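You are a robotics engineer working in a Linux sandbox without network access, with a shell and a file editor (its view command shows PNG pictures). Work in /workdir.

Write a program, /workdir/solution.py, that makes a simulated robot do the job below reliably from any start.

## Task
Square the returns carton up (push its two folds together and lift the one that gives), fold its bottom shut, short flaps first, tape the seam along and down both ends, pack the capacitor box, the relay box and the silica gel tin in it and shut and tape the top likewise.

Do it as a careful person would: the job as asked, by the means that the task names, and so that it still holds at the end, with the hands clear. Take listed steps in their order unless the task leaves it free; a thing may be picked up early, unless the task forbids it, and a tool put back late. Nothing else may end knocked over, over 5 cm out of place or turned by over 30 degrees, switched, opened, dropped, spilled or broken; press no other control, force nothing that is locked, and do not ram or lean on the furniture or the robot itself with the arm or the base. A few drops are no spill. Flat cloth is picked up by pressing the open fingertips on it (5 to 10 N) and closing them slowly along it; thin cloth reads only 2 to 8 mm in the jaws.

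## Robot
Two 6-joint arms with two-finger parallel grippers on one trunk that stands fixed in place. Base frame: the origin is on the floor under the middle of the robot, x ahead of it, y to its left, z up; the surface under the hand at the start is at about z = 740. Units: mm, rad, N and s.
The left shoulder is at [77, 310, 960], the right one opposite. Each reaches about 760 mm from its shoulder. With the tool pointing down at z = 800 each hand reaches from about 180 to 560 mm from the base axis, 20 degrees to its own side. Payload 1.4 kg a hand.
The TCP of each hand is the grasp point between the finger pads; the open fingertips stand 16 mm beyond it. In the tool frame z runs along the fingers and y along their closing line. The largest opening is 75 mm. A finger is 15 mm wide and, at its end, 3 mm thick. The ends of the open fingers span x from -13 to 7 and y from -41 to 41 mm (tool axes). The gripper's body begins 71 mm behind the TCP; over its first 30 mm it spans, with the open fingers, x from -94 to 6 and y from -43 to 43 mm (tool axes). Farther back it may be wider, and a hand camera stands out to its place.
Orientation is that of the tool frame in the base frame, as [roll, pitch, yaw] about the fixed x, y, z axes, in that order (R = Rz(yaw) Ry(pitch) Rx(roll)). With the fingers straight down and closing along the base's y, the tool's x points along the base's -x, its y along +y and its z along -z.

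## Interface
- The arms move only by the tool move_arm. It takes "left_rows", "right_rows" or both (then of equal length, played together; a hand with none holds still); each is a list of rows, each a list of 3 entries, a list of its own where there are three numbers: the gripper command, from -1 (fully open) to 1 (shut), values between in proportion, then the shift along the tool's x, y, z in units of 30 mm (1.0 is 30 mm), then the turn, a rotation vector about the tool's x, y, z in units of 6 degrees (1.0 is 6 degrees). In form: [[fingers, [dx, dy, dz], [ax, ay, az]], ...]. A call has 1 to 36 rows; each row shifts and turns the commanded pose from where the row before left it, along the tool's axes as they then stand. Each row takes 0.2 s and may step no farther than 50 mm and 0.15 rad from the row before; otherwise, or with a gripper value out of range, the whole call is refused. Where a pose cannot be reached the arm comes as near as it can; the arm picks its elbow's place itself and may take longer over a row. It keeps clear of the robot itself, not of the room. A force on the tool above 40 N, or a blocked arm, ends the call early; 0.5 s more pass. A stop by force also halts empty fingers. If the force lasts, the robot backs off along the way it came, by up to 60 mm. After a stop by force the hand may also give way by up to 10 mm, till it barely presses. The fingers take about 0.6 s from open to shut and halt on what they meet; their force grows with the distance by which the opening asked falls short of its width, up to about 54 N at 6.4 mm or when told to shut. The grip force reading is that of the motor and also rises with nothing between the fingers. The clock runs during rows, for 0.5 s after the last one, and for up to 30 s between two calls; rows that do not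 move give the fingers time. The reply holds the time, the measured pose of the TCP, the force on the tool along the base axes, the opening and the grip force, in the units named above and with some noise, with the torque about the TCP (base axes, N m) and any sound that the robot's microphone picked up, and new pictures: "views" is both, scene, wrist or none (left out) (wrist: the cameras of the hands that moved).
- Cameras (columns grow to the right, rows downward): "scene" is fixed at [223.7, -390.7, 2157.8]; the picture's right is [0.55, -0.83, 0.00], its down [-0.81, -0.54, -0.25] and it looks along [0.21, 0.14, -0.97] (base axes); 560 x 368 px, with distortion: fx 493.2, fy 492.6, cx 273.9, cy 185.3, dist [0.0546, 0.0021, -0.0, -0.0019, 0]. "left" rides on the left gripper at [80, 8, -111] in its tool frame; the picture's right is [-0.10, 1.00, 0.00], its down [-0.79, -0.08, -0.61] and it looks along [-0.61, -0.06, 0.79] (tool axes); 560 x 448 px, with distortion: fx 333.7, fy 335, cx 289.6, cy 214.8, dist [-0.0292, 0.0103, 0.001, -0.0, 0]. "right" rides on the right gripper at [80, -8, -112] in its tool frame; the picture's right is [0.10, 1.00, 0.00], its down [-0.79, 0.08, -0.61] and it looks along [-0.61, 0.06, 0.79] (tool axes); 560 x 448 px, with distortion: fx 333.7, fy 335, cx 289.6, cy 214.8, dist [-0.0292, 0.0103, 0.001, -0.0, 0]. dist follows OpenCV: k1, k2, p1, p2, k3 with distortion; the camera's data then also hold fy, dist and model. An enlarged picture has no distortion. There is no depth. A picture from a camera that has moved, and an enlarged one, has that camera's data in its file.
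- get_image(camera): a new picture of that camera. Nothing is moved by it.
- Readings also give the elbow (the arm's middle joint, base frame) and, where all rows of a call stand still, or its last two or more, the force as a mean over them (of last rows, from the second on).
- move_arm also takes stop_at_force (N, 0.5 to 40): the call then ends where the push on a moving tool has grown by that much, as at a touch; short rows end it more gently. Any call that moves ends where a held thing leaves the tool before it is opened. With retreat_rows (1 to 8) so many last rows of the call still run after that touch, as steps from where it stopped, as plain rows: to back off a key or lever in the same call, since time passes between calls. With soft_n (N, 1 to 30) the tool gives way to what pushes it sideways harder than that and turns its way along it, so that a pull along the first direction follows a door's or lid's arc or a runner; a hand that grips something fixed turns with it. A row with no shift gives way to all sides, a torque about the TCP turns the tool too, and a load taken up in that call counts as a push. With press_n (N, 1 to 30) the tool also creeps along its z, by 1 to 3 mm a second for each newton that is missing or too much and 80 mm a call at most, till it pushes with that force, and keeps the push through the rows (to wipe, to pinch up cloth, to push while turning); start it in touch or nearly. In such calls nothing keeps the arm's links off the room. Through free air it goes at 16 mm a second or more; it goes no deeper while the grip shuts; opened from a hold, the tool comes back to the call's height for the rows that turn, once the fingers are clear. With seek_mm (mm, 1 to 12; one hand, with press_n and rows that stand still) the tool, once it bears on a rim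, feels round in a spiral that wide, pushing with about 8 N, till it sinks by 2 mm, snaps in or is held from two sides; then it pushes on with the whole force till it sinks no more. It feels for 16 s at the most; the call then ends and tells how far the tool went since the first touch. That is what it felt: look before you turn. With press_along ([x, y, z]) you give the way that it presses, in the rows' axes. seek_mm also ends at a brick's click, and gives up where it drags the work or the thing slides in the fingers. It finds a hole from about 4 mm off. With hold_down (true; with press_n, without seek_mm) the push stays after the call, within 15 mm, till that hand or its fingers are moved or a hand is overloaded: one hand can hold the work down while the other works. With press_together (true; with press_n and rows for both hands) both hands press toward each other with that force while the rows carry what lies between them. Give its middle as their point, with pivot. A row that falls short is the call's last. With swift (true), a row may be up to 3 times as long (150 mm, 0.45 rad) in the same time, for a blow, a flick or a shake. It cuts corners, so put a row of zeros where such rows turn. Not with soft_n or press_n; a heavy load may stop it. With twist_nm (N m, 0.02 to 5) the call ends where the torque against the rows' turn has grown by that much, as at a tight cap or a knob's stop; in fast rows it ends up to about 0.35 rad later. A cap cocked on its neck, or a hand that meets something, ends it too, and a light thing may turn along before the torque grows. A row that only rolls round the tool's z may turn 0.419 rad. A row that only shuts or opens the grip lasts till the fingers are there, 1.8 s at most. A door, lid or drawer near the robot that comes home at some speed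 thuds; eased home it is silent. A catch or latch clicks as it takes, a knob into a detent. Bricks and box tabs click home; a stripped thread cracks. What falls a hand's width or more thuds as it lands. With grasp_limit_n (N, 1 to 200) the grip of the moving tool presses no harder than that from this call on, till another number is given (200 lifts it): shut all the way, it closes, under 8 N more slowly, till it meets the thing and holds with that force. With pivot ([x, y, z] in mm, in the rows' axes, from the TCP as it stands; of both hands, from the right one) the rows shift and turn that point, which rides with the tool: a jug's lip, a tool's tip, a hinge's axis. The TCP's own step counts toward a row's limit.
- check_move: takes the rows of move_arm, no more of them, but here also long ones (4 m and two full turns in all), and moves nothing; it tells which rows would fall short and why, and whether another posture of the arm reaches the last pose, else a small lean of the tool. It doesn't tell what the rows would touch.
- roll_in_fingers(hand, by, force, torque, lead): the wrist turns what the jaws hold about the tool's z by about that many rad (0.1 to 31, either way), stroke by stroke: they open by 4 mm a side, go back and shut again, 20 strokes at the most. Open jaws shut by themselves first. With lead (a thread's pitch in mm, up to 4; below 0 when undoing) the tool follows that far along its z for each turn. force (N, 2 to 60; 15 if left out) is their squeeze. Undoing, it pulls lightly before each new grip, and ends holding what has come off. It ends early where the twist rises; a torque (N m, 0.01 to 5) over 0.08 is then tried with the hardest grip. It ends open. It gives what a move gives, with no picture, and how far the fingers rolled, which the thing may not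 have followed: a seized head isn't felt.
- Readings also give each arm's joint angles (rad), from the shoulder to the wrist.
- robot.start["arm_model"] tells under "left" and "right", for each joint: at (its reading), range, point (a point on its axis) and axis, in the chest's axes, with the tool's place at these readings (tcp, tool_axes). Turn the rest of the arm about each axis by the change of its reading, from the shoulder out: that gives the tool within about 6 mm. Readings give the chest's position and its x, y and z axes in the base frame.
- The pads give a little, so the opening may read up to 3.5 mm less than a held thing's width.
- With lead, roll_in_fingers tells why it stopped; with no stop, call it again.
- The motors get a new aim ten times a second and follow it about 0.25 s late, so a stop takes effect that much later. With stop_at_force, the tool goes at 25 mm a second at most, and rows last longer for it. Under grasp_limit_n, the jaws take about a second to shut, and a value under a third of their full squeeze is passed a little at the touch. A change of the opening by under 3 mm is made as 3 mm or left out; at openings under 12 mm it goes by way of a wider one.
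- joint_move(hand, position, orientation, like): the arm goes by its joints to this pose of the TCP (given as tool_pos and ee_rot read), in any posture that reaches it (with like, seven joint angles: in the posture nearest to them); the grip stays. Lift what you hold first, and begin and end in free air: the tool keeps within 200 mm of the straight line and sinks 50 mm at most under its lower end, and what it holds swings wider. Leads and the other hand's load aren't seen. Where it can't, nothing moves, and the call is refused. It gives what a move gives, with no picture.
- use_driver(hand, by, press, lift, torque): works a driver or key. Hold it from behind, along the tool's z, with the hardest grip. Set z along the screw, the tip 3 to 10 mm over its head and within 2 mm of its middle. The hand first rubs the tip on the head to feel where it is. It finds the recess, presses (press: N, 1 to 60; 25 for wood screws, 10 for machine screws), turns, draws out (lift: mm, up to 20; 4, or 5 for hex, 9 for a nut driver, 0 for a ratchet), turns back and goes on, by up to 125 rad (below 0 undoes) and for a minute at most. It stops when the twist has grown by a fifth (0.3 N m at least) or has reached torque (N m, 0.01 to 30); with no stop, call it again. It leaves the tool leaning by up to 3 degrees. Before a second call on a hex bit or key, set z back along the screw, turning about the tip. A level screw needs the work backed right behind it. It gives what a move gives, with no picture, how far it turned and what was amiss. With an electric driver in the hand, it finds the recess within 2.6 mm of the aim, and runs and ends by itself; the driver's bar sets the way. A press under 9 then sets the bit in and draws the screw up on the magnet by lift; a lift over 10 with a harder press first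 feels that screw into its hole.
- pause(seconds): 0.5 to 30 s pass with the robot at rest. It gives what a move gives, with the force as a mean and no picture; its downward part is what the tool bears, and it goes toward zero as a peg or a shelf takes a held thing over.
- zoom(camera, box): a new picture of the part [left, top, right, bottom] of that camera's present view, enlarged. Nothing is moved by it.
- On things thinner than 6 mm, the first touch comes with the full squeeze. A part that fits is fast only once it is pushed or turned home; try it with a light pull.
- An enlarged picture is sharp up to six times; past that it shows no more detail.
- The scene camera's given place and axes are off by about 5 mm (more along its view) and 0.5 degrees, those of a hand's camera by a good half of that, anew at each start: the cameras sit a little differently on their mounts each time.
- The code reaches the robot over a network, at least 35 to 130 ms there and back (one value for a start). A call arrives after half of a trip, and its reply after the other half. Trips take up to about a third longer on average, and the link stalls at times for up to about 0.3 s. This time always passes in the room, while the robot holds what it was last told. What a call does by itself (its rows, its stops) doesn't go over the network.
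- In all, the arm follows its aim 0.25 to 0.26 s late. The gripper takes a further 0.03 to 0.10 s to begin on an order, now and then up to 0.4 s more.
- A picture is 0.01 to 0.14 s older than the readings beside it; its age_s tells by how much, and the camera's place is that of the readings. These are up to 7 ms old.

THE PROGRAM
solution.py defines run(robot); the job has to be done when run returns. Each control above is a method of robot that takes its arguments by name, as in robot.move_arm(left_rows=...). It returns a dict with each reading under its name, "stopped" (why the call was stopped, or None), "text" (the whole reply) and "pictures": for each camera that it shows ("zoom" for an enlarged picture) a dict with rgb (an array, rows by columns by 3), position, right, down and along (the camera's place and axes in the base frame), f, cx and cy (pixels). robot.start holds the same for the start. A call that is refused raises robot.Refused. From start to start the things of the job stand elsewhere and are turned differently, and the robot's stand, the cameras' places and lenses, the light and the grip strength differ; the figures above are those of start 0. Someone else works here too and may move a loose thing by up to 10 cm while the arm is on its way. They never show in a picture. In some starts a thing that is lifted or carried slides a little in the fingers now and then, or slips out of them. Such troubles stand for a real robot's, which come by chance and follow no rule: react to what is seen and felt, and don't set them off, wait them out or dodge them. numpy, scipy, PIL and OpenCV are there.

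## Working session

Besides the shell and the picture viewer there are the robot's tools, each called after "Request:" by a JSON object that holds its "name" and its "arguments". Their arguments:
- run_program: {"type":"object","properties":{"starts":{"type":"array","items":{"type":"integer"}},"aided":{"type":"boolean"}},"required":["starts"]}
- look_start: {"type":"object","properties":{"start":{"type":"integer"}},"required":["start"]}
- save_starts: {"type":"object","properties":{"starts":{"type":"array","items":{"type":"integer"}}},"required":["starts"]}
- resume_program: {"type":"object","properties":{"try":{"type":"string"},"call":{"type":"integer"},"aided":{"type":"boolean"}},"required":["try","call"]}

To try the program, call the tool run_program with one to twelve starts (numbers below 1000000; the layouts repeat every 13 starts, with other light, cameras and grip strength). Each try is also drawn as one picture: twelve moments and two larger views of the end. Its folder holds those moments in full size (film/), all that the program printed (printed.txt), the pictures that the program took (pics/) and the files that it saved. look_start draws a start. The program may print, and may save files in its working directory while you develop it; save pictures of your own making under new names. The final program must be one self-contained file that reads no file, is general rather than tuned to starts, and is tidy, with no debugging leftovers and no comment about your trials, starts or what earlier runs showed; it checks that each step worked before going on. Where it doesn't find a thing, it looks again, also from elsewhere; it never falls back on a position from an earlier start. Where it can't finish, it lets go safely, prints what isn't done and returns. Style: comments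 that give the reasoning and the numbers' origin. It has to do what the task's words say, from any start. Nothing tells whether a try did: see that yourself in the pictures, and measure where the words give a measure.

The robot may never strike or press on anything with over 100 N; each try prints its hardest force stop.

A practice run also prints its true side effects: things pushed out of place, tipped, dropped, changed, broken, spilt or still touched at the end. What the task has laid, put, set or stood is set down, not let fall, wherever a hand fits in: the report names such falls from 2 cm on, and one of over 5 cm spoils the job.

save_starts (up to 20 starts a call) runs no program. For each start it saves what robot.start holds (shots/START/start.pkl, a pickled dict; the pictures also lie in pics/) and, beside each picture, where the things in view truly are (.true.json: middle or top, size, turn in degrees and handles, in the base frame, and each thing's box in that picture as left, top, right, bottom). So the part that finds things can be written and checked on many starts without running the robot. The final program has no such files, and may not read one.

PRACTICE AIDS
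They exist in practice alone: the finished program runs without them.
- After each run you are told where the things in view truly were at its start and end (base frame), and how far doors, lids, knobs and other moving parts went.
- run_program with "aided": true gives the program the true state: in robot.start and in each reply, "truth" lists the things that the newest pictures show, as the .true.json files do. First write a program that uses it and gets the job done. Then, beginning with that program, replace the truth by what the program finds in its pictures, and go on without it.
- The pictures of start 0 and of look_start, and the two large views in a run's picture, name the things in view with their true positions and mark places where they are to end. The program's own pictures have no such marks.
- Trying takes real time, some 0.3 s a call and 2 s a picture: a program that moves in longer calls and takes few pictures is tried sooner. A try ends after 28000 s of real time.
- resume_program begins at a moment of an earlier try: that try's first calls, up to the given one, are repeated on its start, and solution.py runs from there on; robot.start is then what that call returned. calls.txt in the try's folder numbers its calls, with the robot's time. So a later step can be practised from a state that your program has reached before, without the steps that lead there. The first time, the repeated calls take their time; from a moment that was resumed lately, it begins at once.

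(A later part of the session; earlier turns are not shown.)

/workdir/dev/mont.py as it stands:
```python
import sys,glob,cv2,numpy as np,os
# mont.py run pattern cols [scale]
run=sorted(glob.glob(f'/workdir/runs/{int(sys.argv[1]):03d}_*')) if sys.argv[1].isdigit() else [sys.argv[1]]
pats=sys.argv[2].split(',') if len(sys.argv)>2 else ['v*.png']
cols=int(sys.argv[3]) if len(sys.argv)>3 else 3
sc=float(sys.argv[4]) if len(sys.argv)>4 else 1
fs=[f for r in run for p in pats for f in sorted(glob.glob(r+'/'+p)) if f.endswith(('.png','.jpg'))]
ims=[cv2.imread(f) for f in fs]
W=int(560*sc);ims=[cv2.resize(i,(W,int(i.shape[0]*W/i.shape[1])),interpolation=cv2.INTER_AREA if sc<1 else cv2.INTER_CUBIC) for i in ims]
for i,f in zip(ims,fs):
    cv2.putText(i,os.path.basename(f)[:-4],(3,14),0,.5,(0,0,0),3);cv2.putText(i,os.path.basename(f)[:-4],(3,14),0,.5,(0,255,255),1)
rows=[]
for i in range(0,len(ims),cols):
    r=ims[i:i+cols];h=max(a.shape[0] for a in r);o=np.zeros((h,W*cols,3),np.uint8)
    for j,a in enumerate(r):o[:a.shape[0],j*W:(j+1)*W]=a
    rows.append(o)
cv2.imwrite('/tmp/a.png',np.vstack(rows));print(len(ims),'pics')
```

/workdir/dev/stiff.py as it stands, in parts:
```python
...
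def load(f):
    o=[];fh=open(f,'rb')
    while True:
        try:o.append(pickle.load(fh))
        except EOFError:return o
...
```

Request:
{"name": "run_program", "arguments": {"starts": [14,15,17,20,22,23,25,26,29,6], "aided": true}}

```text
start 14: the program ran to its end; ended at 19 s after 15 calls; force stops 0; side effects: none; picture: runs/051_start14/film.png
truly, at the start (base frame, mm): returns carton middle [414.0, -127.0, 742.0], turned -115.0 degrees; capacitor box middle [470.0, 149.0, 769.0], turned 34.0 degrees; returns carton inside top [374.0, -108.0, 828.0], turned -115.0 degrees; relay box middle [350.0, 190.0, 766.0], turned -103.0 degrees; silica gel tin middle [309.0, 97.0, 768.0], turned 163.0 degrees; returns board middle [348.0, 191.0, 744.0], turned -103.0 degrees; returns carton back bottom flap middle [257.0, -240.0, 752.0], turned to 0.0 degrees (shut 90.0, open 0.0); returns carton front bottom flap middle [330.0, -87.0, 742.0], turned to 0.0 degrees (shut 90.0, open 0.0); returns carton left bottom flap middle [348.0, -57.0, 749.0], turned to 0.0 degrees (shut 90.0, open 0.0); returns carton back wall middle [341.0, -281.0, 752.0], turned to 178.0 degrees (shut 90.0, open 0.0); returns carton left wall middle [429.0, -95.0, 749.0], turned to 2.0 degrees (shut 90.0, open 0.0); returns carton back top flap middle [426.0, -321.0, 752.0], turned to 0.0 degrees (shut 90.0, open 0.0); returns carton front top flap middle [499.0, -168.0, 742.0], turned to 0.0 degrees (shut 90.0, open 0.0); returns carton left top flap middle [511.0, -134.0, 749.0], turned to 0.0 degrees (shut 90.0, open 0.0)
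truly, at the end (base frame, mm): returns carton middle [414.0, -127.0, 742.0], turned -115.0 degrees; capacitor box middle [470.0, 149.0, 769.0], turned 34.0 degrees; returns carton inside top [374.0, -108.0, 828.0], turned -115.0 degrees; relay box middle [350.0, 190.0, 766.0], turned -103.0 degrees; silica gel tin middle [309.0, 97.0, 768.0], turned 163.0 degrees; red tape gun middle [379.0, -546.0, 769.0], turned -14.0 degrees; returns board middle [348.0, 191.0, 744.0], turned -103.0 degrees; returns carton left bottom flap middle [348.0, -57.0, 749.0], turned to 0.0 degrees (shut 90.0, open 0.0); returns carton front bottom flap middle [330.0, -87.0, 742.0], turned to 0.0 degrees (shut 90.0, open 0.0); returns carton right top flap middle [407.0, -351.0, 745.0], turned to -0.0 degrees (shut 90.0, open 0.0); returns carton right wall middle [326.0, -312.0, 745.0], turned to 2.0 degrees (shut 90.0, open 0.0); returns carton back top flap middle [426.0, -321.0, 752.0], turned to 0.0 degrees (shut 90.0, open 0.0); returns carton left wall middle [429.0, -95.0, 749.0], turned to 2.0 degrees (shut 90.0, open 0.0); returns carton back wall middle [341.0, -281.0, 752.0], turned to 178.0 degrees (shut 90.0, open 0.0); returns carton back bottom flap middle [257.0, -240.0, 752.0], turned to 0.0 degrees (shut 90.0, open 0.0); returns carton left top flap middle [511.0, -134.0, 749.0], turned to 0.0 degrees (shut 90.0, open 0.0)
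truly, parts that move: returns carton back bottom flap turns from 90 (shut) to 0 (open) degrees: 0 at the start, 0 to 0 on the way, 0 at the end; returns carton front bottom flap turns from 90 (shut) to 0 (open) degrees: 0 at the start, 0 to 0 on the way, 0 at the end; returns carton left bottom flap turns from 90 (shut) to 0 (open) degrees: 0 at the start, 0 to 0 on the way, 0 at the end; returns carton back wall turns from 90 (shut) to 0 (open) degrees: 178 at the start, 178 to 178 on the way, 178 at the end; returns carton left wall turns from 90 (shut) to 0 (open) degrees: 2 at the start, 2 to 2 on the way, 2 at the end; returns carton back top flap turns from 90 (shut) to 0 (open) degrees: 0 at the start, 0 to 0 on the way, 0 at the end; returns carton front top flap turns from 90 (shut) to 0 (open) degrees: 0 at the start, 0 to 0 on the way, 0 at the end; returns carton left top flap turns from 90 (shut) to 0 (open) degrees: 0 at the start, 0 to 0 on the way, 0 at the end

start 15: the program ran to its end; ended at 16 s after 15 calls; force stops 0; side effects: none; picture: runs/051_start15/film.png
truly, at the start (base frame, mm): returns carton middle [487.0, -145.0, 742.0], turned -102.0 degrees; capacitor box middle [422.0, 82.0, 767.0], turned -87.0 degrees; returns carton inside top [443.0, -137.0, 828.0], turned -102.0 degrees; relay box middle [549.0, 168.0, 766.0], turned -68.0 degrees; silica gel tin middle [411.0, 208.0, 770.0], turned -26.0 degrees; returns carton left bottom flap middle [406.0, -93.0, 749.0], turned to 0.0 degrees (shut 90.0, open 0.0); returns carton front bottom flap middle [395.0, -127.0, 742.0], turned to 0.0 degrees (shut 90.0, open 0.0); returns carton back bottom flap middle [361.0, -293.0, 752.0], turned to 0.0 degrees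 (shut 90.0, open 0.0); returns carton left wall middle [494.0, -111.0, 749.0], turned to 2.0 degrees (shut 90.0, open 0.0); returns carton back wall middle [453.0, -312.0, 752.0], turned to 178.0 degrees (shut 90.0, open 0.0); returns carton left top flap middle [582.0, -129.0, 749.0], turned to 0.0 degrees (shut 90.0, open 0.0); returns carton front top flap middle [579.0, -164.0, 742.0], turned to 0.0 degrees (shut 90.0, open 0.0); returns carton back top flap middle [545.0, -331.0, 752.0], turned to 0.0 degrees (shut 90.0, open 0.0); returns board middle [547.0, 168.0, 744.0], turned -68.0 degrees
truly, at the end (base frame, mm): capacitor box middle [422.0, 82.0, 767.0], turned -87.0 degrees; returns carton inside top [443.0, -137.0, 828.0], turned -102.0 degrees; relay box middle [549.0, 168.0, 766.0], turned -68.0 degrees; silica gel tin middle [411.0, 208.0, 770.0], turned -26.0 degrees; red tape gun middle [518.0, -605.0, 769.0], turned 21.0 degrees; returns board middle [547.0, 168.0, 744.0], turned -68.0 degrees; returns carton right wall middle [446.0, -347.0, 745.0], turned to 2.0 degrees (shut 90.0, open 0.0); returns carton right top flap middle [534.0, -364.0, 745.0], turned to -0.0 degrees (shut 90.0, open 0.0); returns carton back wall middle [453.0, -312.0, 752.0], turned to 178.0 degrees (shut 90.0, open 0.0); returns carton back top flap middle [545.0, -331.0, 752.0], turned to 0.0 degrees (shut 90.0, open 0.0); returns carton left bottom flap middle [406.0, -93.0, 749.0], turned to 0.0 degrees (shut 90.0, open 0.0); returns carton back bottom flap middle [361.0, -293.0, 752.0], turned to 0.0 degrees (shut 90.0, open 0.0); returns carton left wall middle [494.0, -111.0, 749.0], turned to 2.0 degrees (shut 90.0, open 0.0); returns carton front bottom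 flap middle [395.0, -127.0, 742.0], turned to 0.0 degrees (shut 90.0, open 0.0); returns carton left top flap middle [582.0, -129.0, 749.0], turned to 0.0 degrees (shut 90.0, open 0.0); returns carton front top flap middle [579.0, -164.0, 742.0], turned to 0.0 degrees (shut 90.0, open 0.0)
truly, parts that move: returns carton left bottom flap turns from 90 (shut) to 0 (open) degrees: 0 at the start, 0 to 0 on the way, 0 at the end; returns carton front bottom flap turns from 90 (shut) to 0 (open) degrees: 0 at the start, 0 to 0 on the way, 0 at the end; returns carton back bottom flap turns from 90 (shut) to 0 (open) degrees: 0 at the start, 0 to 0 on the way, 0 at the end; returns carton left wall turns from 90 (shut) to 0 (open) degrees: 2 at the start, 2 to 2 on the way, 2 at the end; returns carton back wall turns from 90 (shut) to 0 (open) degrees: 178 at the start, 178 to 178 on the way, 178 at the end; returns carton left top flap turns from 90 (shut) to 0 (open) degrees: 0 at the start, 0 to 0 on the way, 0 at the end; returns carton front top flap turns from 90 (shut) to 0 (open) degrees: 0 at the start, 0 to 0 on the way, 0 at the end; returns carton back top flap turns from 90 (shut) to 0 (open) degrees: 0 at the start, 0 to 0 on the way, 0 at the end

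start 17: the program crashed; ended at 10 s after 10 calls; force stops 1, the hardest at 53 N; side effects: none; picture: runs/051_start17/film.png
truly, at the start (base frame, mm): returns carton middle [429.0, -274.0, 742.0], turned -98.0 degrees; capacitor box middle [499.0, -38.0, 769.0], turned -115.0 degrees; returns carton inside top [385.0, -268.0, 828.0], turned -98.0 degrees; relay box middle [448.0, 64.0, 766.0], turned -110.0 degrees; silica gel tin middle [293.0, 137.0, 763.0], turned 147.0 degrees; returns carton left bottom flap middle [345.0, -227.0, 749.0], turned to 0.0 degrees (shut 90.0, open 0.0); returns carton front bottom flap middle [336.0, -261.0, 742.0], turned to 0.0 degrees (shut 90.0, open 0.0); returns carton left wall middle [434.0, -239.0, 749.0], turned to 2.0 degrees (shut 90.0, open 0.0); returns carton back bottom flap middle [312.0, -429.0, 752.0], turned to 0.0 degrees (shut 90.0, open 0.0); returns carton back wall middle [405.0, -442.0, 752.0], turned to 178.0 degrees (shut 90.0, open 0.0); returns carton left top flap middle [523.0, -252.0, 749.0], turned to 0.0 degrees (shut 90.0, open 0.0); returns carton front top flap middle [522.0, -288.0, 742.0], turned to 0.0 degrees (shut 90.0, open 0.0); returns carton back top flap middle [498.0, -456.0, 752.0], turned to 0.0 degrees (shut 90.0, open 0.0); returns board middle [446.0, 65.0, 744.0], turned -110.0 degrees
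truly, at the end (base frame, mm): returns carton middle [429.0, -274.0, 742.0], turned -98.0 degrees; capacitor box middle [499.0, -38.0, 769.0], turned -115.0 degrees; returns carton inside top [385.0, -268.0, 828.0], turned -98.0 degrees; relay box middle [448.0, 64.0, 766.0], turned -110.0 degrees; silica gel tin middle [293.0, 137.0, 763.0], turned 147.0 degrees; red tape gun middle [442.0, -699.0, 769.0], turned 9.0 degrees; returns carton right wall middle [400.0, -477.0, 745.0], turned to 2.0 degrees (shut 90.0, open 0.0); returns carton right top flap middle [489.0, -490.0, 745.0], turned to -0.0 degrees (shut 90.0, open 0.0); returns carton back wall middle [405.0, -442.0, 752.0], turned to 178.0 degrees (shut 90.0, open 0.0); returns carton back bottom flap middle [312.0, -429.0, 752.0], turned to 0.0 degrees (shut 90.0, open 0.0); returns carton back top flap middle [498.0, -456.0, 752.0], turned to 0.0 degrees (shut 90.0, open 0.0); returns carton front bottom flap middle [336.0, -261.0, 742.0], turned to 0.0 degrees (shut 90.0, open 0.0); returns carton front top flap middle [522.0, -288.0, 742.0], turned to 0.0 degrees (shut 90.0, open 0.0)
truly, parts that move: returns carton left bottom flap turns from 90 (shut) to 0 (open) degrees: 0 at the start, 0 to 0 on the way, 0 at the end; returns carton front bottom flap turns from 90 (shut) to 0 (open) degrees: 0 at the start, 0 to 0 on the way, 0 at the end; returns carton left wall turns from 90 (shut) to 0 (open) degrees: 2 at the start, 2 to 2 on the way, 2 at the end; returns carton back bottom flap turns from 90 (shut) to 0 (open) degrees: 0 at the start, 0 to 0 on the way, 0 at the end; returns carton back wall turns from 90 (shut) to 0 (open) degrees: 178 at the start, 178 to 178 on the way, 178 at the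 end; returns carton left top flap turns from 90 (shut) to 0 (open) degrees: 0 at the start, 0 to 0 on the way, 0 at the end; returns carton front top flap turns from 90 (shut) to 0 (open) degrees: 0 at the start, 0 to 0 on the way, 0 at the end; returns carton back top flap turns from 90 (shut) to 0 (open) degrees: 0 at the start, 0 to 0 on the way, 0 at the end
Traceback (most recent call last):
  File "solution.py", line 31, in run
    a.travel({'left':(p,R)},[box((500,0,740),(600,1600,100)),W[1]]);a.reading=r=robot.get_image(camera='left');keep(a,r,'left','w'+n[:3]);break
    ~~~~~~~~^^^^^^^^^^^^^^^^^^^^^^^^^^^^^^^^^^^^^^^^^^^^^^^^^^^^^^^
  File "/workdir/src/b_motion.py", line 179, in travel
    raise Trouble("an arm was stopped on its way")
dbg.Trouble: an arm was stopped on its way

start 20: the program crashed; ended at 10 s after 10 calls; force stops 1, the hardest at 46 N; side effects: none; picture: runs/051_start20/film.png
truly, at the start (base frame, mm): returns carton middle [315.0, -110.0, 742.0], turned -92.0 degrees; capacitor box middle [507.0, 168.0, 769.0], turned -67.0 degrees; returns carton inside top [271.0, -108.0, 828.0], turned -92.0 degrees; relay box middle [387.0, 141.0, 766.0], turned -81.0 degrees; silica gel tin middle [274.0, 119.0, 771.0], turned 143.0 degrees; returns board middle [385.0, 141.0, 744.0], turned -81.0 degrees; returns carton left wall middle [317.0, -74.0, 749.0], turned to 2.0 degrees (shut 90.0, open 0.0); returns carton left bottom flap middle [227.0, -71.0, 749.0], turned to 0.0 degrees (shut 90.0, open 0.0); returns carton front bottom flap middle [222.0, -106.0, 742.0], turned to 0.0 degrees (shut 90.0, open 0.0); returns carton left top flap middle [406.0, -78.0, 749.0], turned to 0.0 degrees (shut 90.0,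 open 0.0); returns carton front top flap middle [409.0, -113.0, 742.0], turned to 0.0 degrees (shut 90.0, open 0.0); returns carton back wall middle [309.0, -279.0, 752.0], turned to 178.0 degrees (shut 90.0, open 0.0); returns carton back bottom flap middle [215.0, -276.0, 752.0], turned to 0.0 degrees (shut 90.0, open 0.0); returns carton back top flap middle [403.0, -283.0, 752.0], turned to 0.0 degrees (shut 90.0, open 0.0)
truly, at the end (base frame, mm): returns carton middle [315.0, -110.0, 742.0], turned -92.0 degrees; capacitor box middle [507.0, 168.0, 769.0], turned -67.0 degrees; returns carton inside top [271.0, -108.0, 828.0], turned -92.0 degrees; relay box middle [387.0, 141.0, 766.0], turned -81.0 degrees; silica gel tin middle [274.0, 119.0, 771.0], turned 143.0 degrees; red tape gun middle [361.0, -605.0, 769.0], turned -8.0 degrees; returns carton right wall middle [308.0, -315.0, 745.0], turned to 2.0 degrees (shut 90.0, open 0.0); returns carton right top flap middle [398.0, -318.0, 745.0], turned to -0.0 degrees (shut 90.0, open 0.0); returns carton back wall middle [309.0, -279.0, 752.0], turned to 178.0 degrees (shut 90.0, open 0.0); returns carton back bottom flap middle [215.0, -276.0, 752.0], turned to 0.0 degrees (shut 90.0, open 0.0); returns carton back top flap middle [403.0, -283.0, 752.0], turned to 0.0 degrees (shut 90.0, open 0.0); shielding bag middle [660.0, 570.0, 805.0]
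truly, parts that move: returns carton left wall turns from 90 (shut) to 0 (open) degrees: 2 at the start, 2 to 2 on the way, 2 at the end; returns carton left bottom flap turns from 90 (shut) to 0 (open) degrees: 0 at the start, 0 to 0 on the way, 0 at the end; returns carton front bottom flap turns from 90 (shut) to 0 (open) degrees: 0 at the start, 0 to 0 on the way, 0 at the end; returns carton left top flap turns from 90 (shut) to 0 (open) degrees: 0 at the start, 0 to 0 on the way, 0 at the end; returns carton front top flap turns from 90 (shut) to 0 (open) degrees: 0 at the start, 0 to 0 on the way, 0 at the end; returns carton back wall turns from 90 (shut) to 0 (open) degrees: 178 at the start, 178 to 178 on the way, 178 at the end; returns carton back bottom flap turns from 90 (shut) to 0 (open) degrees: 0 at the start, 0 to 0 on the way, 0 at the end; returns carton back top flap turns from 90 (shut) to 0 (open) degrees: 0 at the start, 0 to 0 on the way, 0 at the end
Traceback (most recent call last):
  File "solution.py", line 31, in run
    a.travel({'left':(p,R)},[box((500,0,740),(600,1600,100)),W[1]]);a.reading=r=robot.get_image(camera='left');keep(a,r,'left','w'+n[:3]);break
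    ~~~~~~~~^^^^^^^^^^^^^^^^^^^^^^^^^^^^^^^^^^^^^^^^^^^^^^^^^^^^^^^
  File "/workdir/src/b_motion.py", line 179, in travel
    raise Trouble("an arm was stopped on its way")
dbg.Trouble: an arm was stopped on its way

start 22: the program crashed; ended at 11 s after 10 calls; force stops 1, the hardest at 40 N; side effects: none; picture: runs/051_start22/film.png
truly, at the start (base frame, mm): returns carton middle [453.0, -290.0, 742.0], turned -6.0 degrees; capacitor box middle [602.0, 11.0, 768.0], turned -33.0 degrees; returns carton inside top [448.0, -335.0, 828.0], turned -6.0 degrees; relay box middle [466.0, 74.0, 766.0], turned -95.0 degrees; silica gel tin middle [348.0, 63.0, 771.0], turned 110.0 degrees; returns carton left wall middle [418.0, -287.0, 749.0], turned to 2.0 degrees (shut 90.0, open 0.0); returns carton left bottom flap middle [409.0, -376.0, 749.0], turned to 0.0 degrees (shut 90.0, open 0.0); returns carton left top flap middle [427.0, -197.0, 749.0], turned to 0.0 degrees (shut 90.0, open 0.0); returns carton front bottom flap middle [444.0, -384.0, 742.0], turned to 0.0 degrees (shut 90.0, open 0.0); returns carton front top flap middle [462.0, -197.0, 742.0], turned to 0.0 degrees (shut 90.0, open 0.0); returns carton back wall middle [622.0, -307.0, 752.0], turned to 178.0 degrees (shut 90.0, open 0.0); returns carton back bottom flap middle [613.0, -400.0, 752.0], turned to 0.0 degrees (shut 90.0, open 0.0); returns carton back top flap middle [631.0, -214.0, 752.0], turned to 0.0 degrees (shut 90.0, open 0.0); returns board middle [464.0, 74.0, 744.0], turned -95.0 degrees
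truly, at the end (base frame, mm): capacitor box middle [602.0, 11.0, 768.0], turned -33.0 degrees; returns carton inside top [448.0, -335.0, 828.0], turned -6.0 degrees; relay box middle [466.0, 74.0, 766.0], turned -95.0 degrees; silica gel tin middle [348.0, 63.0, 771.0], turned 110.0 degrees; red tape gun middle [504.0, -667.0, 769.0], turned 16.0 degrees; returns carton front bottom flap middle [444.0, -384.0, 742.0], turned to 0.0 degrees (shut 90.0, open 0.0); returns carton left bottom flap middle [409.0, -376.0, 749.0], turned to 0.0 degrees (shut 90.0, open 0.0); returns carton back bottom flap middle [613.0, -400.0, 752.0], turned to 0.0 degrees (shut 90.0, open 0.0); returns carton right bottom flap middle [648.0, -400.0, 745.0], turned to -0.0 degrees (shut 90.0, open 0.0); returns carton left wall middle [418.0, -287.0, 749.0], turned to 2.0 degrees (shut 90.0, open 0.0); returns carton back wall middle [622.0, -307.0, 752.0], turned to 178.0 degrees (shut 90.0, open 0.0)
truly, parts that move: returns carton left wall turns from 90 (shut) to 0 (open) degrees: 2 at the start, 2 to 2 on the way, 2 at the end; returns carton left bottom flap turns from 90 (shut) to 0 (open) degrees: 0 at the start, 0 to 0 on the way, 0 at the end; returns carton left top flap turns from 90 (shut) to 0 (open) degrees: 0 at the start, 0 to 0 on the way, 0 at the end; returns carton front bottom flap turns from 90 (shut) to 0 (open) degrees: 0 at the start, 0 to 0 on the way, 0 at the end; returns carton front top flap turns from 90 (shut) to 0 (open) degrees: 0 at the start, 0 to 0 on the way, 0 at the end; returns carton back wall turns from 90 (shut) to 0 (open) degrees: 178 at the start, 178 to 178 on the way, 178 at the end; returns carton back bottom flap turns from 90 (shut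) to 0 (open) degrees: 0 at the start, 0 to 0 on the way, 0 at the end; returns carton back top flap turns from 90 (shut) to 0 (open) degrees: 0 at the start, 0 to 0 on the way, 0 at the end
Traceback (most recent call last):
  File "solution.py", line 31, in run
    a.travel({'left':(p,R)},[box((500,0,740),(600,1600,100)),W[1]]);a.reading=r=robot.get_image(camera='left');keep(a,r,'left','w'+n[:3]);break
    ~~~~~~~~^^^^^^^^^^^^^^^^^^^^^^^^^^^^^^^^^^^^^^^^^^^^^^^^^^^^^^^
  File "/workdir/src/b_motion.py", line 179, in travel
    raise Trouble("an arm was stopped on its way")
dbg.Trouble: an arm was stopped on its way

start 23: the program ran to its end; ended at 18 s after 15 calls; force stops 0; side effects: none; picture: runs/051_start23/film.png
truly, at the start (base frame, mm): returns carton middle [425.0, -95.0, 742.0], turned -68.0 degrees; capacitor box middle [579.0, 131.0, 769.0], turned 138.0 degrees; returns carton inside top [383.0, -112.0, 828.0], turned -68.0 degrees; relay box middle [448.0, 200.0, 766.0], turned -92.0 degrees; silica gel tin middle [369.0, 128.0, 771.0], turned -112.0 degrees; returns carton left bottom flap middle [328.0, -96.0, 749.0], turned to 0.0 degrees (shut 90.0, open 0.0); returns carton front bottom flap middle [337.0, -130.0, 742.0], turned to 0.0 degrees (shut 90.0, open 0.0); returns carton left wall middle [412.0, -63.0, 749.0], turned to 2.0 degrees (shut 90.0, open 0.0); returns board middle [446.0, 200.0, 744.0], turned -92.0 degrees; returns carton left top flap middle [495.0, -29.0, 749.0], turned to 0.0 degrees (shut 90.0, open 0.0); returns carton back bottom flap middle [400.0, -288.0, 752.0], turned to 0.0 degrees (shut 90.0, open 0.0); returns carton front top flap middle [512.0, -61.0, 742.0], turned to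 0.0 degrees (shut 90.0, open 0.0); returns carton back wall middle [487.0, -253.0, 752.0], turned to 178.0 degrees (shut 90.0, open 0.0); returns carton back top flap middle [574.0, -219.0, 752.0], turned to 0.0 degrees (shut 90.0, open 0.0)
truly, at the end (base frame, mm): returns carton middle [425.0, -95.0, 742.0], turned -68.0 degrees; capacitor box middle [579.0, 131.0, 769.0], turned 138.0 degrees; returns carton inside top [383.0, -112.0, 828.0], turned -68.0 degrees; relay box middle [448.0, 200.0, 766.0], turned -92.0 degrees; silica gel tin middle [369.0, 128.0, 771.0], turned -112.0 degrees; red tape gun middle [499.0, -525.0, 769.0], turned -14.0 degrees; returns board middle [446.0, 200.0, 744.0], turned -92.0 degrees; returns carton right bottom flap middle [416.0, -319.0, 745.0], turned to -0.0 degrees (shut 90.0, open 0.0); returns carton left wall middle [412.0, -63.0, 749.0], turned to 2.0 degrees (shut 90.0, open 0.0); returns carton left top flap middle [495.0, -29.0, 749.0], turned to 0.0 degrees (shut 90.0, open 0.0); returns carton back bottom flap middle [400.0, -288.0, 752.0], turned to 0.0 degrees (shut 90.0, open 0.0); returns carton left bottom flap middle [328.0, -96.0, 749.0], turned to 0.0 degrees (shut 90.0, open 0.0); returns carton right wall middle [500.0, -286.0, 745.0], turned to 2.0 degrees (shut 90.0, open 0.0); returns carton front top flap middle [512.0, -61.0, 742.0], turned to 0.0 degrees (shut 90.0, open 0.0); returns carton back wall middle [487.0, -253.0, 752.0], turned to 178.0 degrees (shut 90.0, open 0.0); returns carton front bottom flap middle [337.0, -130.0, 742.0], turned to 0.0 degrees (shut 90.0, open 0.0)
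truly, parts that move: returns carton left bottom flap turns from 90 (shut) to 0 (open) degrees: 0 at the start, 0 to 0 on the way, 0 at the end; returns carton front bottom flap turns from 90 (shut) to 0 (open) degrees: 0 at the start, 0 to 0 on the way, 0 at the end; returns carton left wall turns from 90 (shut) to 0 (open) degrees: 2 at the start, 2 to 2 on the way, 2 at the end; returns carton left top flap turns from 90 (shut) to 0 (open) degrees: 0 at the start, 0 to 0 on the way, 0 at the end; returns carton back bottom flap turns from 90 (shut) to 0 (open) degrees: 0 at the start, 0 to 0 on the way, 0 at the end; returns carton front top flap turns from 90 (shut) to 0 (open) degrees: 0 at the start, 0 to 0 on the way, 0 at the end; returns carton back wall turns from 90 (shut) to 0 (open) degrees: 178 at the start, 178 to 178 on the way, 178 at the end; returns carton back top flap turns from 90 (shut) to 0 (open) degrees: 0 at the start, 0 to 0 on the way, 0 at the end

start 25: the program crashed; ended at 10 s after 10 calls; force stops 1, the hardest at 55 N; side effects: none; picture: runs/051_start25/film.png
truly, at the start (base frame, mm): capacitor box middle [714.0, 235.0, 765.0], turned -141.0 degrees; returns carton inside top [435.0, -142.0, 828.0], turned -91.0 degrees; relay box middle [562.0, 145.0, 766.0], turned -66.0 degrees; silica gel tin middle [528.0, 26.0, 768.0], turned 131.0 degrees; returns carton front bottom flap middle [386.0, -141.0, 742.0], turned to 0.0 degrees (shut 90.0, open 0.0); returns carton left bottom flap middle [390.0, -106.0, 749.0], turned to 0.0 degrees (shut 90.0, open 0.0); returns carton back bottom flap middle [384.0, -311.0, 752.0], turned to 0.0 degrees (shut 90.0, open 0.0); returns carton left wall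 middle [480.0, -107.0, 749.0], turned to 2.0 degrees (shut 90.0, open 0.0); returns carton back wall middle [478.0, -312.0, 752.0], turned to 178.0 degrees (shut 90.0, open 0.0); returns carton left top flap middle [570.0, -108.0, 749.0], turned to 0.0 degrees (shut 90.0, open 0.0); returns carton front top flap middle [573.0, -143.0, 742.0], turned to 0.0 degrees (shut 90.0, open 0.0); returns carton back top flap middle [571.0, -313.0, 752.0], turned to 0.0 degrees (shut 90.0, open 0.0)
truly, at the end (base frame, mm): capacitor box middle [714.0, 235.0, 765.0], turned -141.0 degrees; returns carton inside top [435.0, -142.0, 828.0], turned -91.0 degrees; relay box middle [562.0, 145.0, 766.0], turned -66.0 degrees; silica gel tin middle [528.0, 26.0, 768.0], turned 131.0 degrees; red tape gun middle [537.0, -572.0, 769.0], turned -4.0 degrees; returns carton right wall middle [477.0, -347.0, 745.0], turned to 2.0 degrees (shut 90.0, open 0.0); returns carton right bottom flap middle [387.0, -346.0, 745.0], turned to -0.0 degrees (shut 90.0, open 0.0); returns carton back wall middle [478.0, -312.0, 752.0], turned to 178.0 degrees (shut 90.0, open 0.0); returns carton back bottom flap middle [384.0, -311.0, 752.0], turned to 0.0 degrees (shut 90.0, open 0.0); returns carton right top flap middle [567.0, -348.0, 745.0], turned to -0.0 degrees (shut 90.0, open 0.0); returns carton back top flap middle [571.0, -313.0, 752.0], turned to 0.0 degrees (shut 90.0, open 0.0); returns carton front bottom flap middle [386.0, -141.0, 742.0], turned to 0.0 degrees (shut 90.0, open 0.0); returns carton front top flap middle [573.0, -143.0, 742.0], turned to 0.0 degrees (shut 90.0, open 0.0)
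truly, parts that move: returns carton front bottom flap turns from 90 (shut) to 0 (open) degrees: 0 at the start, 0 to 0 on the way, 0 at the end; returns carton left bottom flap turns from 90 (shut) to 0 (open) degrees: 0 at the start, 0 to 0 on the way, 0 at the end; returns carton back bottom flap turns from 90 (shut) to 0 (open) degrees: 0 at the start, 0 to 0 on the way, 0 at the end; returns carton left wall turns from 90 (shut) to 0 (open) degrees: 2 at the start, 2 to 2 on the way, 2 at the end; returns carton back wall turns from 90 (shut) to 0 (open) degrees: 178 at the start, 178 to 178 on the way, 178 at the end; returns carton left top flap turns from 90 (shut) to 0 (open) degrees: 0 at the start, 0 to 0 on the way, 0 at the end; returns carton front top flap turns from 90 (shut) to 0 (open) degrees: 0 at the start, 0 to 0 on the way, 0 at the end; returns carton back top flap turns from 90 (shut) to 0 (open) degrees: 0 at the start, 0 to 0 on the way, 0 at the end
Traceback (most recent call last):
  File "solution.py", line 31, in run
    a.travel({'left':(p,R)},[box((500,0,740),(600,1600,100)),W[1]]);a.reading=r=robot.get_image(camera='left');keep(a,r,'left','w'+n[:3]);break
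    ~~~~~~~~^^^^^^^^^^^^^^^^^^^^^^^^^^^^^^^^^^^^^^^^^^^^^^^^^^^^^^^
  File "/workdir/src/b_motion.py", line 179, in travel
    raise Trouble("an arm was stopped on its way")
dbg.Trouble: an arm was stopped on its way

start 26: the program ran to its end; ended at 15 s after 13 calls; force stops 0; side effects: none; picture: runs/051_start26/film.png
truly, at the start (base frame, mm): capacitor box middle [608.0, 157.0, 769.0], turned 88.0 degrees; returns carton inside top [480.0, -129.0, 828.0], turned -115.0 degrees; relay box middle [476.0, 171.0, 766.0], turned -70.0 degrees; silica gel tin middle [333.0, 102.0, 767.0], turned -41.0 degrees; returns carton back bottom flap middle [364.0, -262.0, 752.0], turned to 0.0 degrees (shut 90.0, open 0.0); returns carton front bottom flap middle [435.0, -108.0, 742.0], turned to 0.0 degrees (shut 90.0, open 0.0); returns carton back wall middle [449.0, -302.0, 752.0], turned to 178.0 degrees (shut 90.0, open 0.0); returns carton left bottom flap middle [453.0, -78.0, 749.0], turned to 0.0 degrees (shut 90.0, open 0.0); returns carton left wall middle [535.0, -116.0, 749.0], turned to 2.0 degrees (shut 90.0, open 0.0); returns carton back top flap middle [534.0, -341.0, 752.0], turned to 0.0 degrees (shut 90.0, open 0.0); returns carton front top flap middle [605.0, -187.0, 742.0], turned to 0.0 degrees (shut 90.0, open 0.0); returns carton left top flap middle [617.0, -154.0, 749.0], turned to 0.0 degrees (shut 90.0, open 0.0); returns board middle [474.0, 170.0, 744.0], turned -70.0 degrees
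truly, at the end (base frame, mm): returns carton middle [520.0, -148.0, 742.0], turned -115.0 degrees; capacitor box middle [608.0, 157.0, 769.0], turned 88.0 degrees; returns carton inside top [480.0, -129.0, 828.0], turned -115.0 degrees; relay box middle [476.0, 171.0, 766.0], turned -70.0 degrees; silica gel tin middle [333.0, 102.0, 767.0], turned -41.0 degrees; red tape gun middle [473.0, -597.0, 769.0], turned -4.0 degrees; returns board middle [474.0, 170.0, 744.0], turned -70.0 degrees; returns carton left bottom flap middle [453.0, -78.0, 749.0], turned to 0.0 degrees (shut 90.0, open 0.0); returns carton right top flap middle [516.0, -371.0, 745.0], turned to -0.0 degrees (shut 90.0, open 0.0); returns carton right wall middle [434.0, -334.0, 745.0], turned to 2.0 degrees (shut 90.0, open 0.0); returns carton front bottom flap middle [435.0, -108.0, 742.0], turned to 0.0 degrees (shut 90.0, open 0.0); returns carton back top flap middle [534.0, -341.0, 752.0], turned to 0.0 degrees (shut 90.0, open 0.0); returns carton back wall middle [449.0, -302.0, 752.0], turned to 178.0 degrees (shut 90.0, open 0.0); returns carton right bottom flap middle [352.0, -296.0, 745.0], turned to -0.0 degrees (shut 90.0, open 0.0); returns carton left wall middle [535.0, -116.0, 749.0], turned to 2.0 degrees (shut 90.0, open 0.0); returns carton back bottom flap middle [364.0, -262.0, 752.0], turned to 0.0 degrees (shut 90.0, open 0.0)
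truly, parts that move: returns carton back bottom flap turns from 90 (shut) to 0 (open) degrees: 0 at the start, 0 to 0 on the way, 0 at the end; returns carton front bottom flap turns from 90 (shut) to 0 (open) degrees: 0 at the start, 0 to 0 on the way, 0 at the end; returns carton back wall turns from 90 (shut) to 0 (open) degrees: 178 at the start, 178 to 178 on the way, 178 at the end; returns carton left bottom flap turns from 90 (shut) to 0 (open) degrees: 0 at the start, 0 to 0 on the way, 0 at the end; returns carton left wall turns from 90 (shut) to 0 (open) degrees: 2 at the start, 2 to 2 on the way, 2 at the end; returns carton back top flap turns from 90 (shut) to 0 (open) degrees: 0 at the start, 0 to 0 on the way, 0 at the end; returns carton front top flap turns from 90 (shut) to 0 (open) degrees: 0 at the start, 0 to 0 on the way, 0 at the end; returns carton left top flap turns from 90 (shut) to 0 (open) degrees: 0 at the start, 0 to 0 on the way, 0 at the end

start 29: the program crashed; ended at 11 s after 10 calls; force stops 1, the hardest at 46 N; side effects: none; picture: runs/051_start29/film.png
truly, at the start (base frame, mm): returns carton middle [476.0, -154.0, 742.0], turned -54.0 degrees; capacitor box middle [585.0, 170.0, 769.0], turned 16.0 degrees; returns carton inside top [440.0, -180.0, 828.0], turned -54.0 degrees; relay box middle [505.0, 101.0, 766.0], turned -76.0 degrees; silica gel tin middle [374.0, 95.0, 771.0], turned 38.0 degrees; returns carton left bottom flap middle [383.0, -178.0, 749.0], turned to 0.0 degrees (shut 90.0, open 0.0); returns carton front bottom flap middle [400.0, -209.0, 742.0], turned to 0.0 degrees (shut 90.0, open 0.0); returns carton left wall middle [456.0, -126.0, 749.0], turned to 2.0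 degrees (shut 90.0, open 0.0); returns carton back bottom flap middle [500.0, -347.0, 752.0], turned to 0.0 degrees (shut 90.0, open 0.0); returns carton left top flap middle [529.0, -73.0, 749.0], turned to 0.0 degrees (shut 90.0, open 0.0); returns carton front top flap middle [552.0, -99.0, 742.0], turned to 0.0 degrees (shut 90.0, open 0.0); returns carton back wall middle [576.0, -292.0, 752.0], turned to 178.0 degrees (shut 90.0, open 0.0); returns carton back top flap middle [652.0, -237.0, 752.0], turned to 0.0 degrees (shut 90.0, open 0.0); returns board middle [503.0, 101.0, 744.0], turned -76.0 degrees
truly, at the end (base frame, mm): capacitor box middle [585.0, 170.0, 769.0], turned 16.0 degrees; returns carton inside top [440.0, -180.0, 828.0], turned -54.0 degrees; relay box middle [505.0, 101.0, 766.0], turned -76.0 degrees; silica gel tin middle [374.0, 95.0, 771.0], turned 38.0 degrees; red tape gun middle [492.0, -661.0, 769.0], turned -10.0 degrees; returns carton right bottom flap middle [524.0, -373.0, 745.0], turned to -0.0 degrees (shut 90.0, open 0.0); returns carton back bottom flap middle [500.0, -347.0, 752.0], turned to 0.0 degrees (shut 90.0, open 0.0); returns carton back wall middle [576.0, -292.0, 752.0], turned to 178.0 degrees (shut 90.0, open 0.0); returns carton front bottom flap middle [400.0, -209.0, 742.0], turned to 0.0 degrees (shut 90.0, open 0.0)
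truly, parts that move: returns carton left bottom flap turns from 90 (shut) to 0 (open) degrees: 0 at the start, 0 to 0 on the way, 0 at the end; returns carton front bottom flap turns from 90 (shut) to 0 (open) degrees: 0 at the start, 0 to 0 on the way, 0 at the end; returns carton left wall turns from 90 (shut) to 0 (open) degrees: 2 at the start, 2 to 2 on the way, 2 at the end; returns carton back bottom flap turns from 90 (shut) to 0 (open) degrees: 0 at the start, 0 to 0 on the way, 0 at the end; returns carton left top flap turns from 90 (shut) to 0 (open) degrees: 0 at the start, 0 to 0 on the way, 0 at the end; returns carton front top flap turns from 90 (shut) to 0 (open) degrees: 0 at the start, 0 to 0 on the way, 0 at the end; returns carton back wall turns from 90 (shut) to 0 (open) degrees: 178 at the start, 178 to 178 on the way, 178 at the end; returns carton back top flap turns from 90 (shut) to 0 (open) degrees: 0 at the start, 0 to 0 on the way, 0 at the end
Traceback (most recent call last):
  File "solution.py", line 31, in run
    a.travel({'left':(p,R)},[box((500,0,740),(600,1600,100)),W[1]]);a.reading=r=robot.get_image(camera='left');keep(a,r,'left','w'+n[:3]);break
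    ~~~~~~~~^^^^^^^^^^^^^^^^^^^^^^^^^^^^^^^^^^^^^^^^^^^^^^^^^^^^^^^
  File "/workdir/src/b_motion.py", line 179, in travel
    raise Trouble("an arm was stopped on its way")
dbg.Trouble: an arm was stopped on its way

start 6: the program ran to its end; ended at 19 s after 15 calls; force stops 0; side effects: none; picture: runs/051_start6/film.png
truly, at the start (base frame, mm): returns carton middle [491.0, -7.0, 742.0], turned -85.0 degrees; capacitor box middle [599.0, 328.0, 769.0], turned -21.0 degrees; returns carton inside top [446.0, -11.0, 828.0], turned -85.0 degrees; relay box middle [494.0, 263.0, 766.0], turned -79.0 degrees; silica gel tin middle [611.0, 190.0, 769.0], turned -178.0 degrees; returns carton front bottom flap middle [397.0, -15.0, 742.0], turned to 0.0 degrees (shut 90.0, open 0.0); returns carton left bottom flap middle [398.0, 21.0, 749.0], turned to 0.0 degrees (shut 90.0, open 0.0); returns carton back bottom flap middle [412.0, -184.0, 752.0], turned to 0.0 degrees (shut 90.0, open 0.0); returns carton left wall middle [488.0, 28.0, 749.0], turned to 2.0 degrees (shut 90.0, open 0.0); returns carton back wall middle [505.0, -176.0, 752.0], turned to 178.0 degrees (shut 90.0, open 0.0); returns carton left top flap middle [578.0, 36.0, 749.0], turned to 0.0 degrees (shut 90.0, open 0.0); returns carton front top flap middle [584.0, 1.0, 742.0], turned to 0.0 degrees (shut 90.0, open 0.0); returns board middle [492.0, 263.0, 744.0], turned -79.0 degrees; returns carton back top flap middle [599.0, -168.0, 752.0], turned to 0.0 degrees (shut 90.0, open 0.0)
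truly, at the end (base frame, mm): returns carton middle [491.0, -7.0, 742.0], turned -85.0 degrees; capacitor box middle [599.0, 328.0, 769.0], turned -21.0 degrees; returns carton inside top [446.0, -11.0, 828.0], turned -85.0 degrees; relay box middle [494.0, 263.0, 766.0], turned -79.0 degrees; silica gel tin middle [611.0, 190.0, 769.0], turned -178.0 degrees; red tape gun middle [496.0, -468.0, 769.0], turned -12.0 degrees; returns board middle [492.0, 263.0, 744.0], turned -79.0 degrees; returns carton left top flap middle [578.0, 36.0, 749.0], turned to 0.0 degrees (shut 90.0, open 0.0); returns carton left wall middle [488.0, 28.0, 749.0], turned to 2.0 degrees (shut 90.0, open 0.0); returns carton front top flap middle [584.0, 1.0, 742.0], turned to 0.0 degrees (shut 90.0, open 0.0); returns carton right bottom flap middle [418.0, -219.0, 745.0], turned to -0.0 degrees (shut 90.0, open 0.0); returns carton right wall middle [508.0, -211.0, 745.0], turned to 2.0 degrees (shut 90.0, open 0.0); returns carton left bottom flap middle [398.0, 21.0, 749.0], turned to 0.0 degrees (shut 90.0, open 0.0); returns carton back bottom flap middle [412.0, -184.0, 752.0], turned to 0.0 degrees (shut 90.0, open 0.0); returns carton back wall middle [505.0, -176.0, 752.0], turned to 178.0 degrees (shut 90.0, open 0.0); returns carton front bottom flap middle [397.0, -15.0, 742.0], turned to 0.0 degrees (shut 90.0, open 0.0)
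truly, parts that move: returns carton front bottom flap turns from 90 (shut) to 0 (open) degrees: 0 at the start, 0 to 0 on the way, 0 at the end; returns carton left bottom flap turns from 90 (shut) to 0 (open) degrees: 0 at the start, 0 to 0 on the way, 0 at the end; returns carton back bottom flap turns from 90 (shut) to 0 (open) degrees: 0 at the start, 0 to 0 on the way, 0 at the end; returns carton left wall turns from 90 (shut) to 0 (open) degrees: 2 at the start, 2 to 2 on the way, 2 at the end; returns carton back wall turns from 90 (shut) to 0 (open) degrees: 178 at the start, 178 to 178 on the way, 178 at the end; returns carton left top flap turns from 90 (shut) to 0 (open) degrees: 0 at the start, 0 to 0 on the way, 0 at the end; returns carton front top flap turns from 90 (shut) to 0 (open) degrees: 0 at the start, 0 to 0 on the way, 0 at the end; returns carton back top flap turns from 90 (shut) to 0 (open) degrees: 0 at the start, 0 to 0 on the way, 0 at the end
```

```bash
cd /workdir; for s in 17 20 22 25 29; do echo $s; cat runs/051_start$s/out.txt | cut -c1-300; python3 - <<E
import pickle,numpy as np
f=open('runs/051_start$s/log.pkl','rb');L=[]
try:
    while 1:L.append(pickle.load(f))
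except EOFError:pass
for c,g,r in L[-2:]:print(r['clock'],r['left_tool_pos'],r['left_ee_rot'],r['left_wrist_force'],r['left_joint angles'])
E
done; python3 dev/mont.py runs '051_start17/film/11*,051_start20/film/11*,051_start22/film/11*,051_start25/film/11*,051_start29/film/11*,051_start20/v01*.png' 3
```

```text
17
WARN reach left 0.02 [21.5  7.3 85.6 86.9  0.4 14.4]
   | stops so far: 1, the hardest at 53 N stopped in row 12 (left hand): the force on the tool passed its limit at 53 N (the readings are from after the stop); the commanded pose is now the measured one
6.3 [130.2, 548.5, 1001.0] [3.14, -0.002, -1.834] [0.4, 1.1, 0.3] [-1.297, 0.119, 0.0, 1.618, 1.407, 1.573, 0.01]
9.5 [293.6, 534.0, 985.8] [2.986, -0.051, -3.044] [-5.9, 1.2, 1.6] [-0.637, 0.323, 0.0, 1.443, 1.337, 1.73, -0.548]
20
   | stops so far: 1, the hardest at 46 N stopped in row 10 (left hand): the force on the tool passed its limit at 46 N (the readings are from after the stop); the commanded pose is now the measured one
7.2 [129.2, 549.8, 1000.1] [3.14, 0.0, -1.829] [-0.1, -1.3, -0.9] [-1.302, 0.119, 0.0, 1.62, 1.403, 1.573, 0.01]
9.8 [278.9, 538.2, 974.2] [2.924, -0.139, -2.763] [-2.6, 3.2, 3.1] [-0.663, 0.414, 0.0, 1.396, 1.407, 1.819, -0.29]
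22
   | stops so far: 1, the hardest at 40 N stopped in row 8 (left hand): the force on the tool passed its limit at 40 N (the readings are from after the stop); the commanded pose is now the measured one
7.8 [130.7, 551.2, 1001.3] [3.138, 0.002, -1.838] [0.3, -0.4, -0.2] [-1.297, 0.126, 0.0, 1.607, 1.407, 1.574, 0.007]
11.0 [358.1, 532.8, 956.3] [3.121, 0.246, -2.512] [-0.9, -0.4, 0.7] [-0.654, 0.347, 0.0, 1.496, 1.051, 1.585, -0.023]
25
   | stops so far: 1, the hardest at 55 N stopped in row 10 (left hand): the force on the tool passed its limit at 55 N (the readings are from after the stop); the commanded pose is now the measured one
7.3 [129.5, 550.4, 1000.0] [3.141, -0.002, -1.838] [0.8, 0.6, 0.4] [-1.3, 0.124, 0.0, 1.614, 1.405, 1.571, 0.003]
10.3 [357.8, 579.2, 985.9] [2.433, 0.403, -2.353] [-1.1, 2.5, 4.3] [-0.49, 0.538, 0.0, 1.25, 1.222, 2.36, 0.394]
29
   | stops so far: 1, the hardest at 46 N stopped in row 9 (left hand): the force on the tool passed its limit at 46 N (the readings are from after the stop); the commanded pose is now the measured one
7.6 [129.1, 550.6, 1000.2] [3.141, 0.002, -1.835] [-0.4, -1.0, -0.3] [-1.304, 0.122, 0.0, 1.616, 1.403, 1.571, 0.003]
10.6 [342.2, 540.0, 973.9] [2.857, 0.209, -2.325] [-2.2, 2.0, 4.1] [-0.588, 0.412, 0.0, 1.358, 1.234, 1.894, 0.236]
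6 pics
```

View /tmp/a.png

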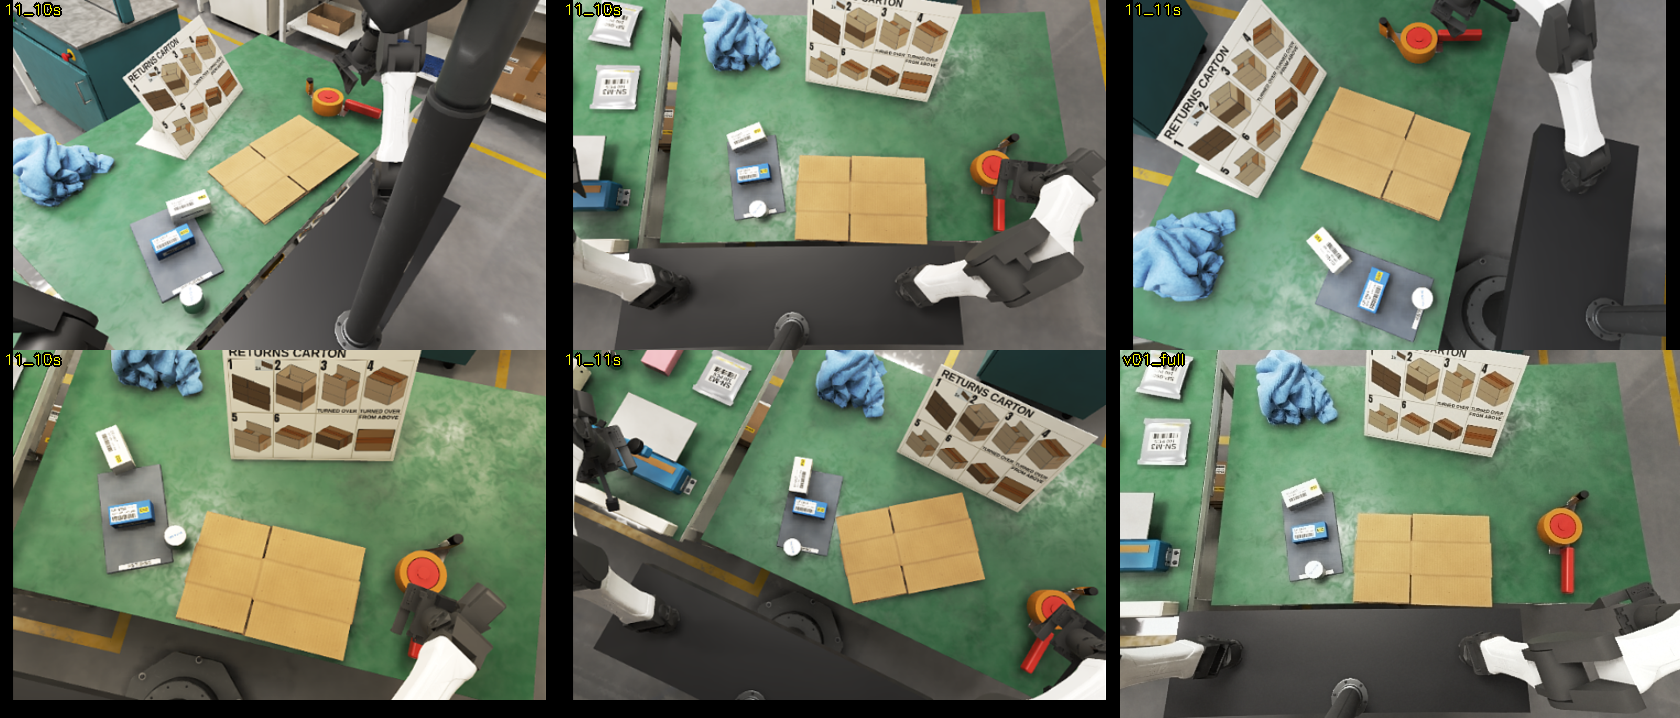

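```bash
cd /workdir; python3 - <<'E'
import pickle,numpy as np
for s in range(33):
    st=pickle.load(open(f'shots/{s}/start.pkl','rb'));print(s,np.round(st['left_tool_pos']).astype(int),np.round(st['right_tool_pos']).astype(int),end=' | ' if s%3<2 else '\n')
E
python3 dev/mont.py runs '051_start14/v0[3-9]*.png,051_start14/v1*.png,051_start15/v0[3-9]*.png,051_start15/v1*.png,051_start23/v0[3-9]*.png,051_start23/v1*.png' 8 0.42
```

```text
0 [ 270  448 1009] [ 309 -128  963] | 1 [313 113 964] [ 300 -147  963] | 2 [323  90 963] [ 286 -172 1004]
3 [ 280  435 1001] [ 353 -178  964] | 4 [271  40 985] [ 304 -252  963] | 5 [270 451 962] [ 302 -142  964]
6 [228 498 964] [ 270  -47 1007] | 7 [318 101 964] [ 253 -104 1024] | 8 [296 405 982] [ 318 -234 1031]
9 [307 379 962] [ 347 -316  964] | 10 [ 304  137 1020] [ 292 -160 1018] | 11 [313 117 964] [ 339 -202  963]
12 [271 447 963] [ 344 -194  964] | 13 [271 449 962] [ 342 -198  963] | 14 [311 121 964] [ 294 -157 1004]
15 [ 271  447 1002] [ 310 -124  963] | 16 [279 434 989] [ 275 -189 1021] | 17 [ 305  384 1032] [ 296 -261 1028]
18 [271 452 962] [ 288 -168 1012] | 19 [327 222 964] [323 -88 964] | 20 [309 127 963] [ 303 -138 1016]
21 [296 405 961] [ 316 -237  987] | 22 [306 378 961] [ 332 -288 1010] | 23 [353 176 964] [ 317 -105  964]
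24 [318 105 963] [ 354 -177  963] | 25 [ 272  446 1012] [ 297 -153  994] | 26 [270 447 961] [ 345 -193  963]
27 [312 120 964] [ 314 -114  996] | 28 [271 450 962] [ 296 -154 1014] | 29 [281 437 964] [ 344 -195  964]
30 [ 304  384 1032] [ 299 -257  996] | 31 [270 452 962] [ 306 -133 1000] | 32 [227 495 986] [322 -93 964]
24 pics
```

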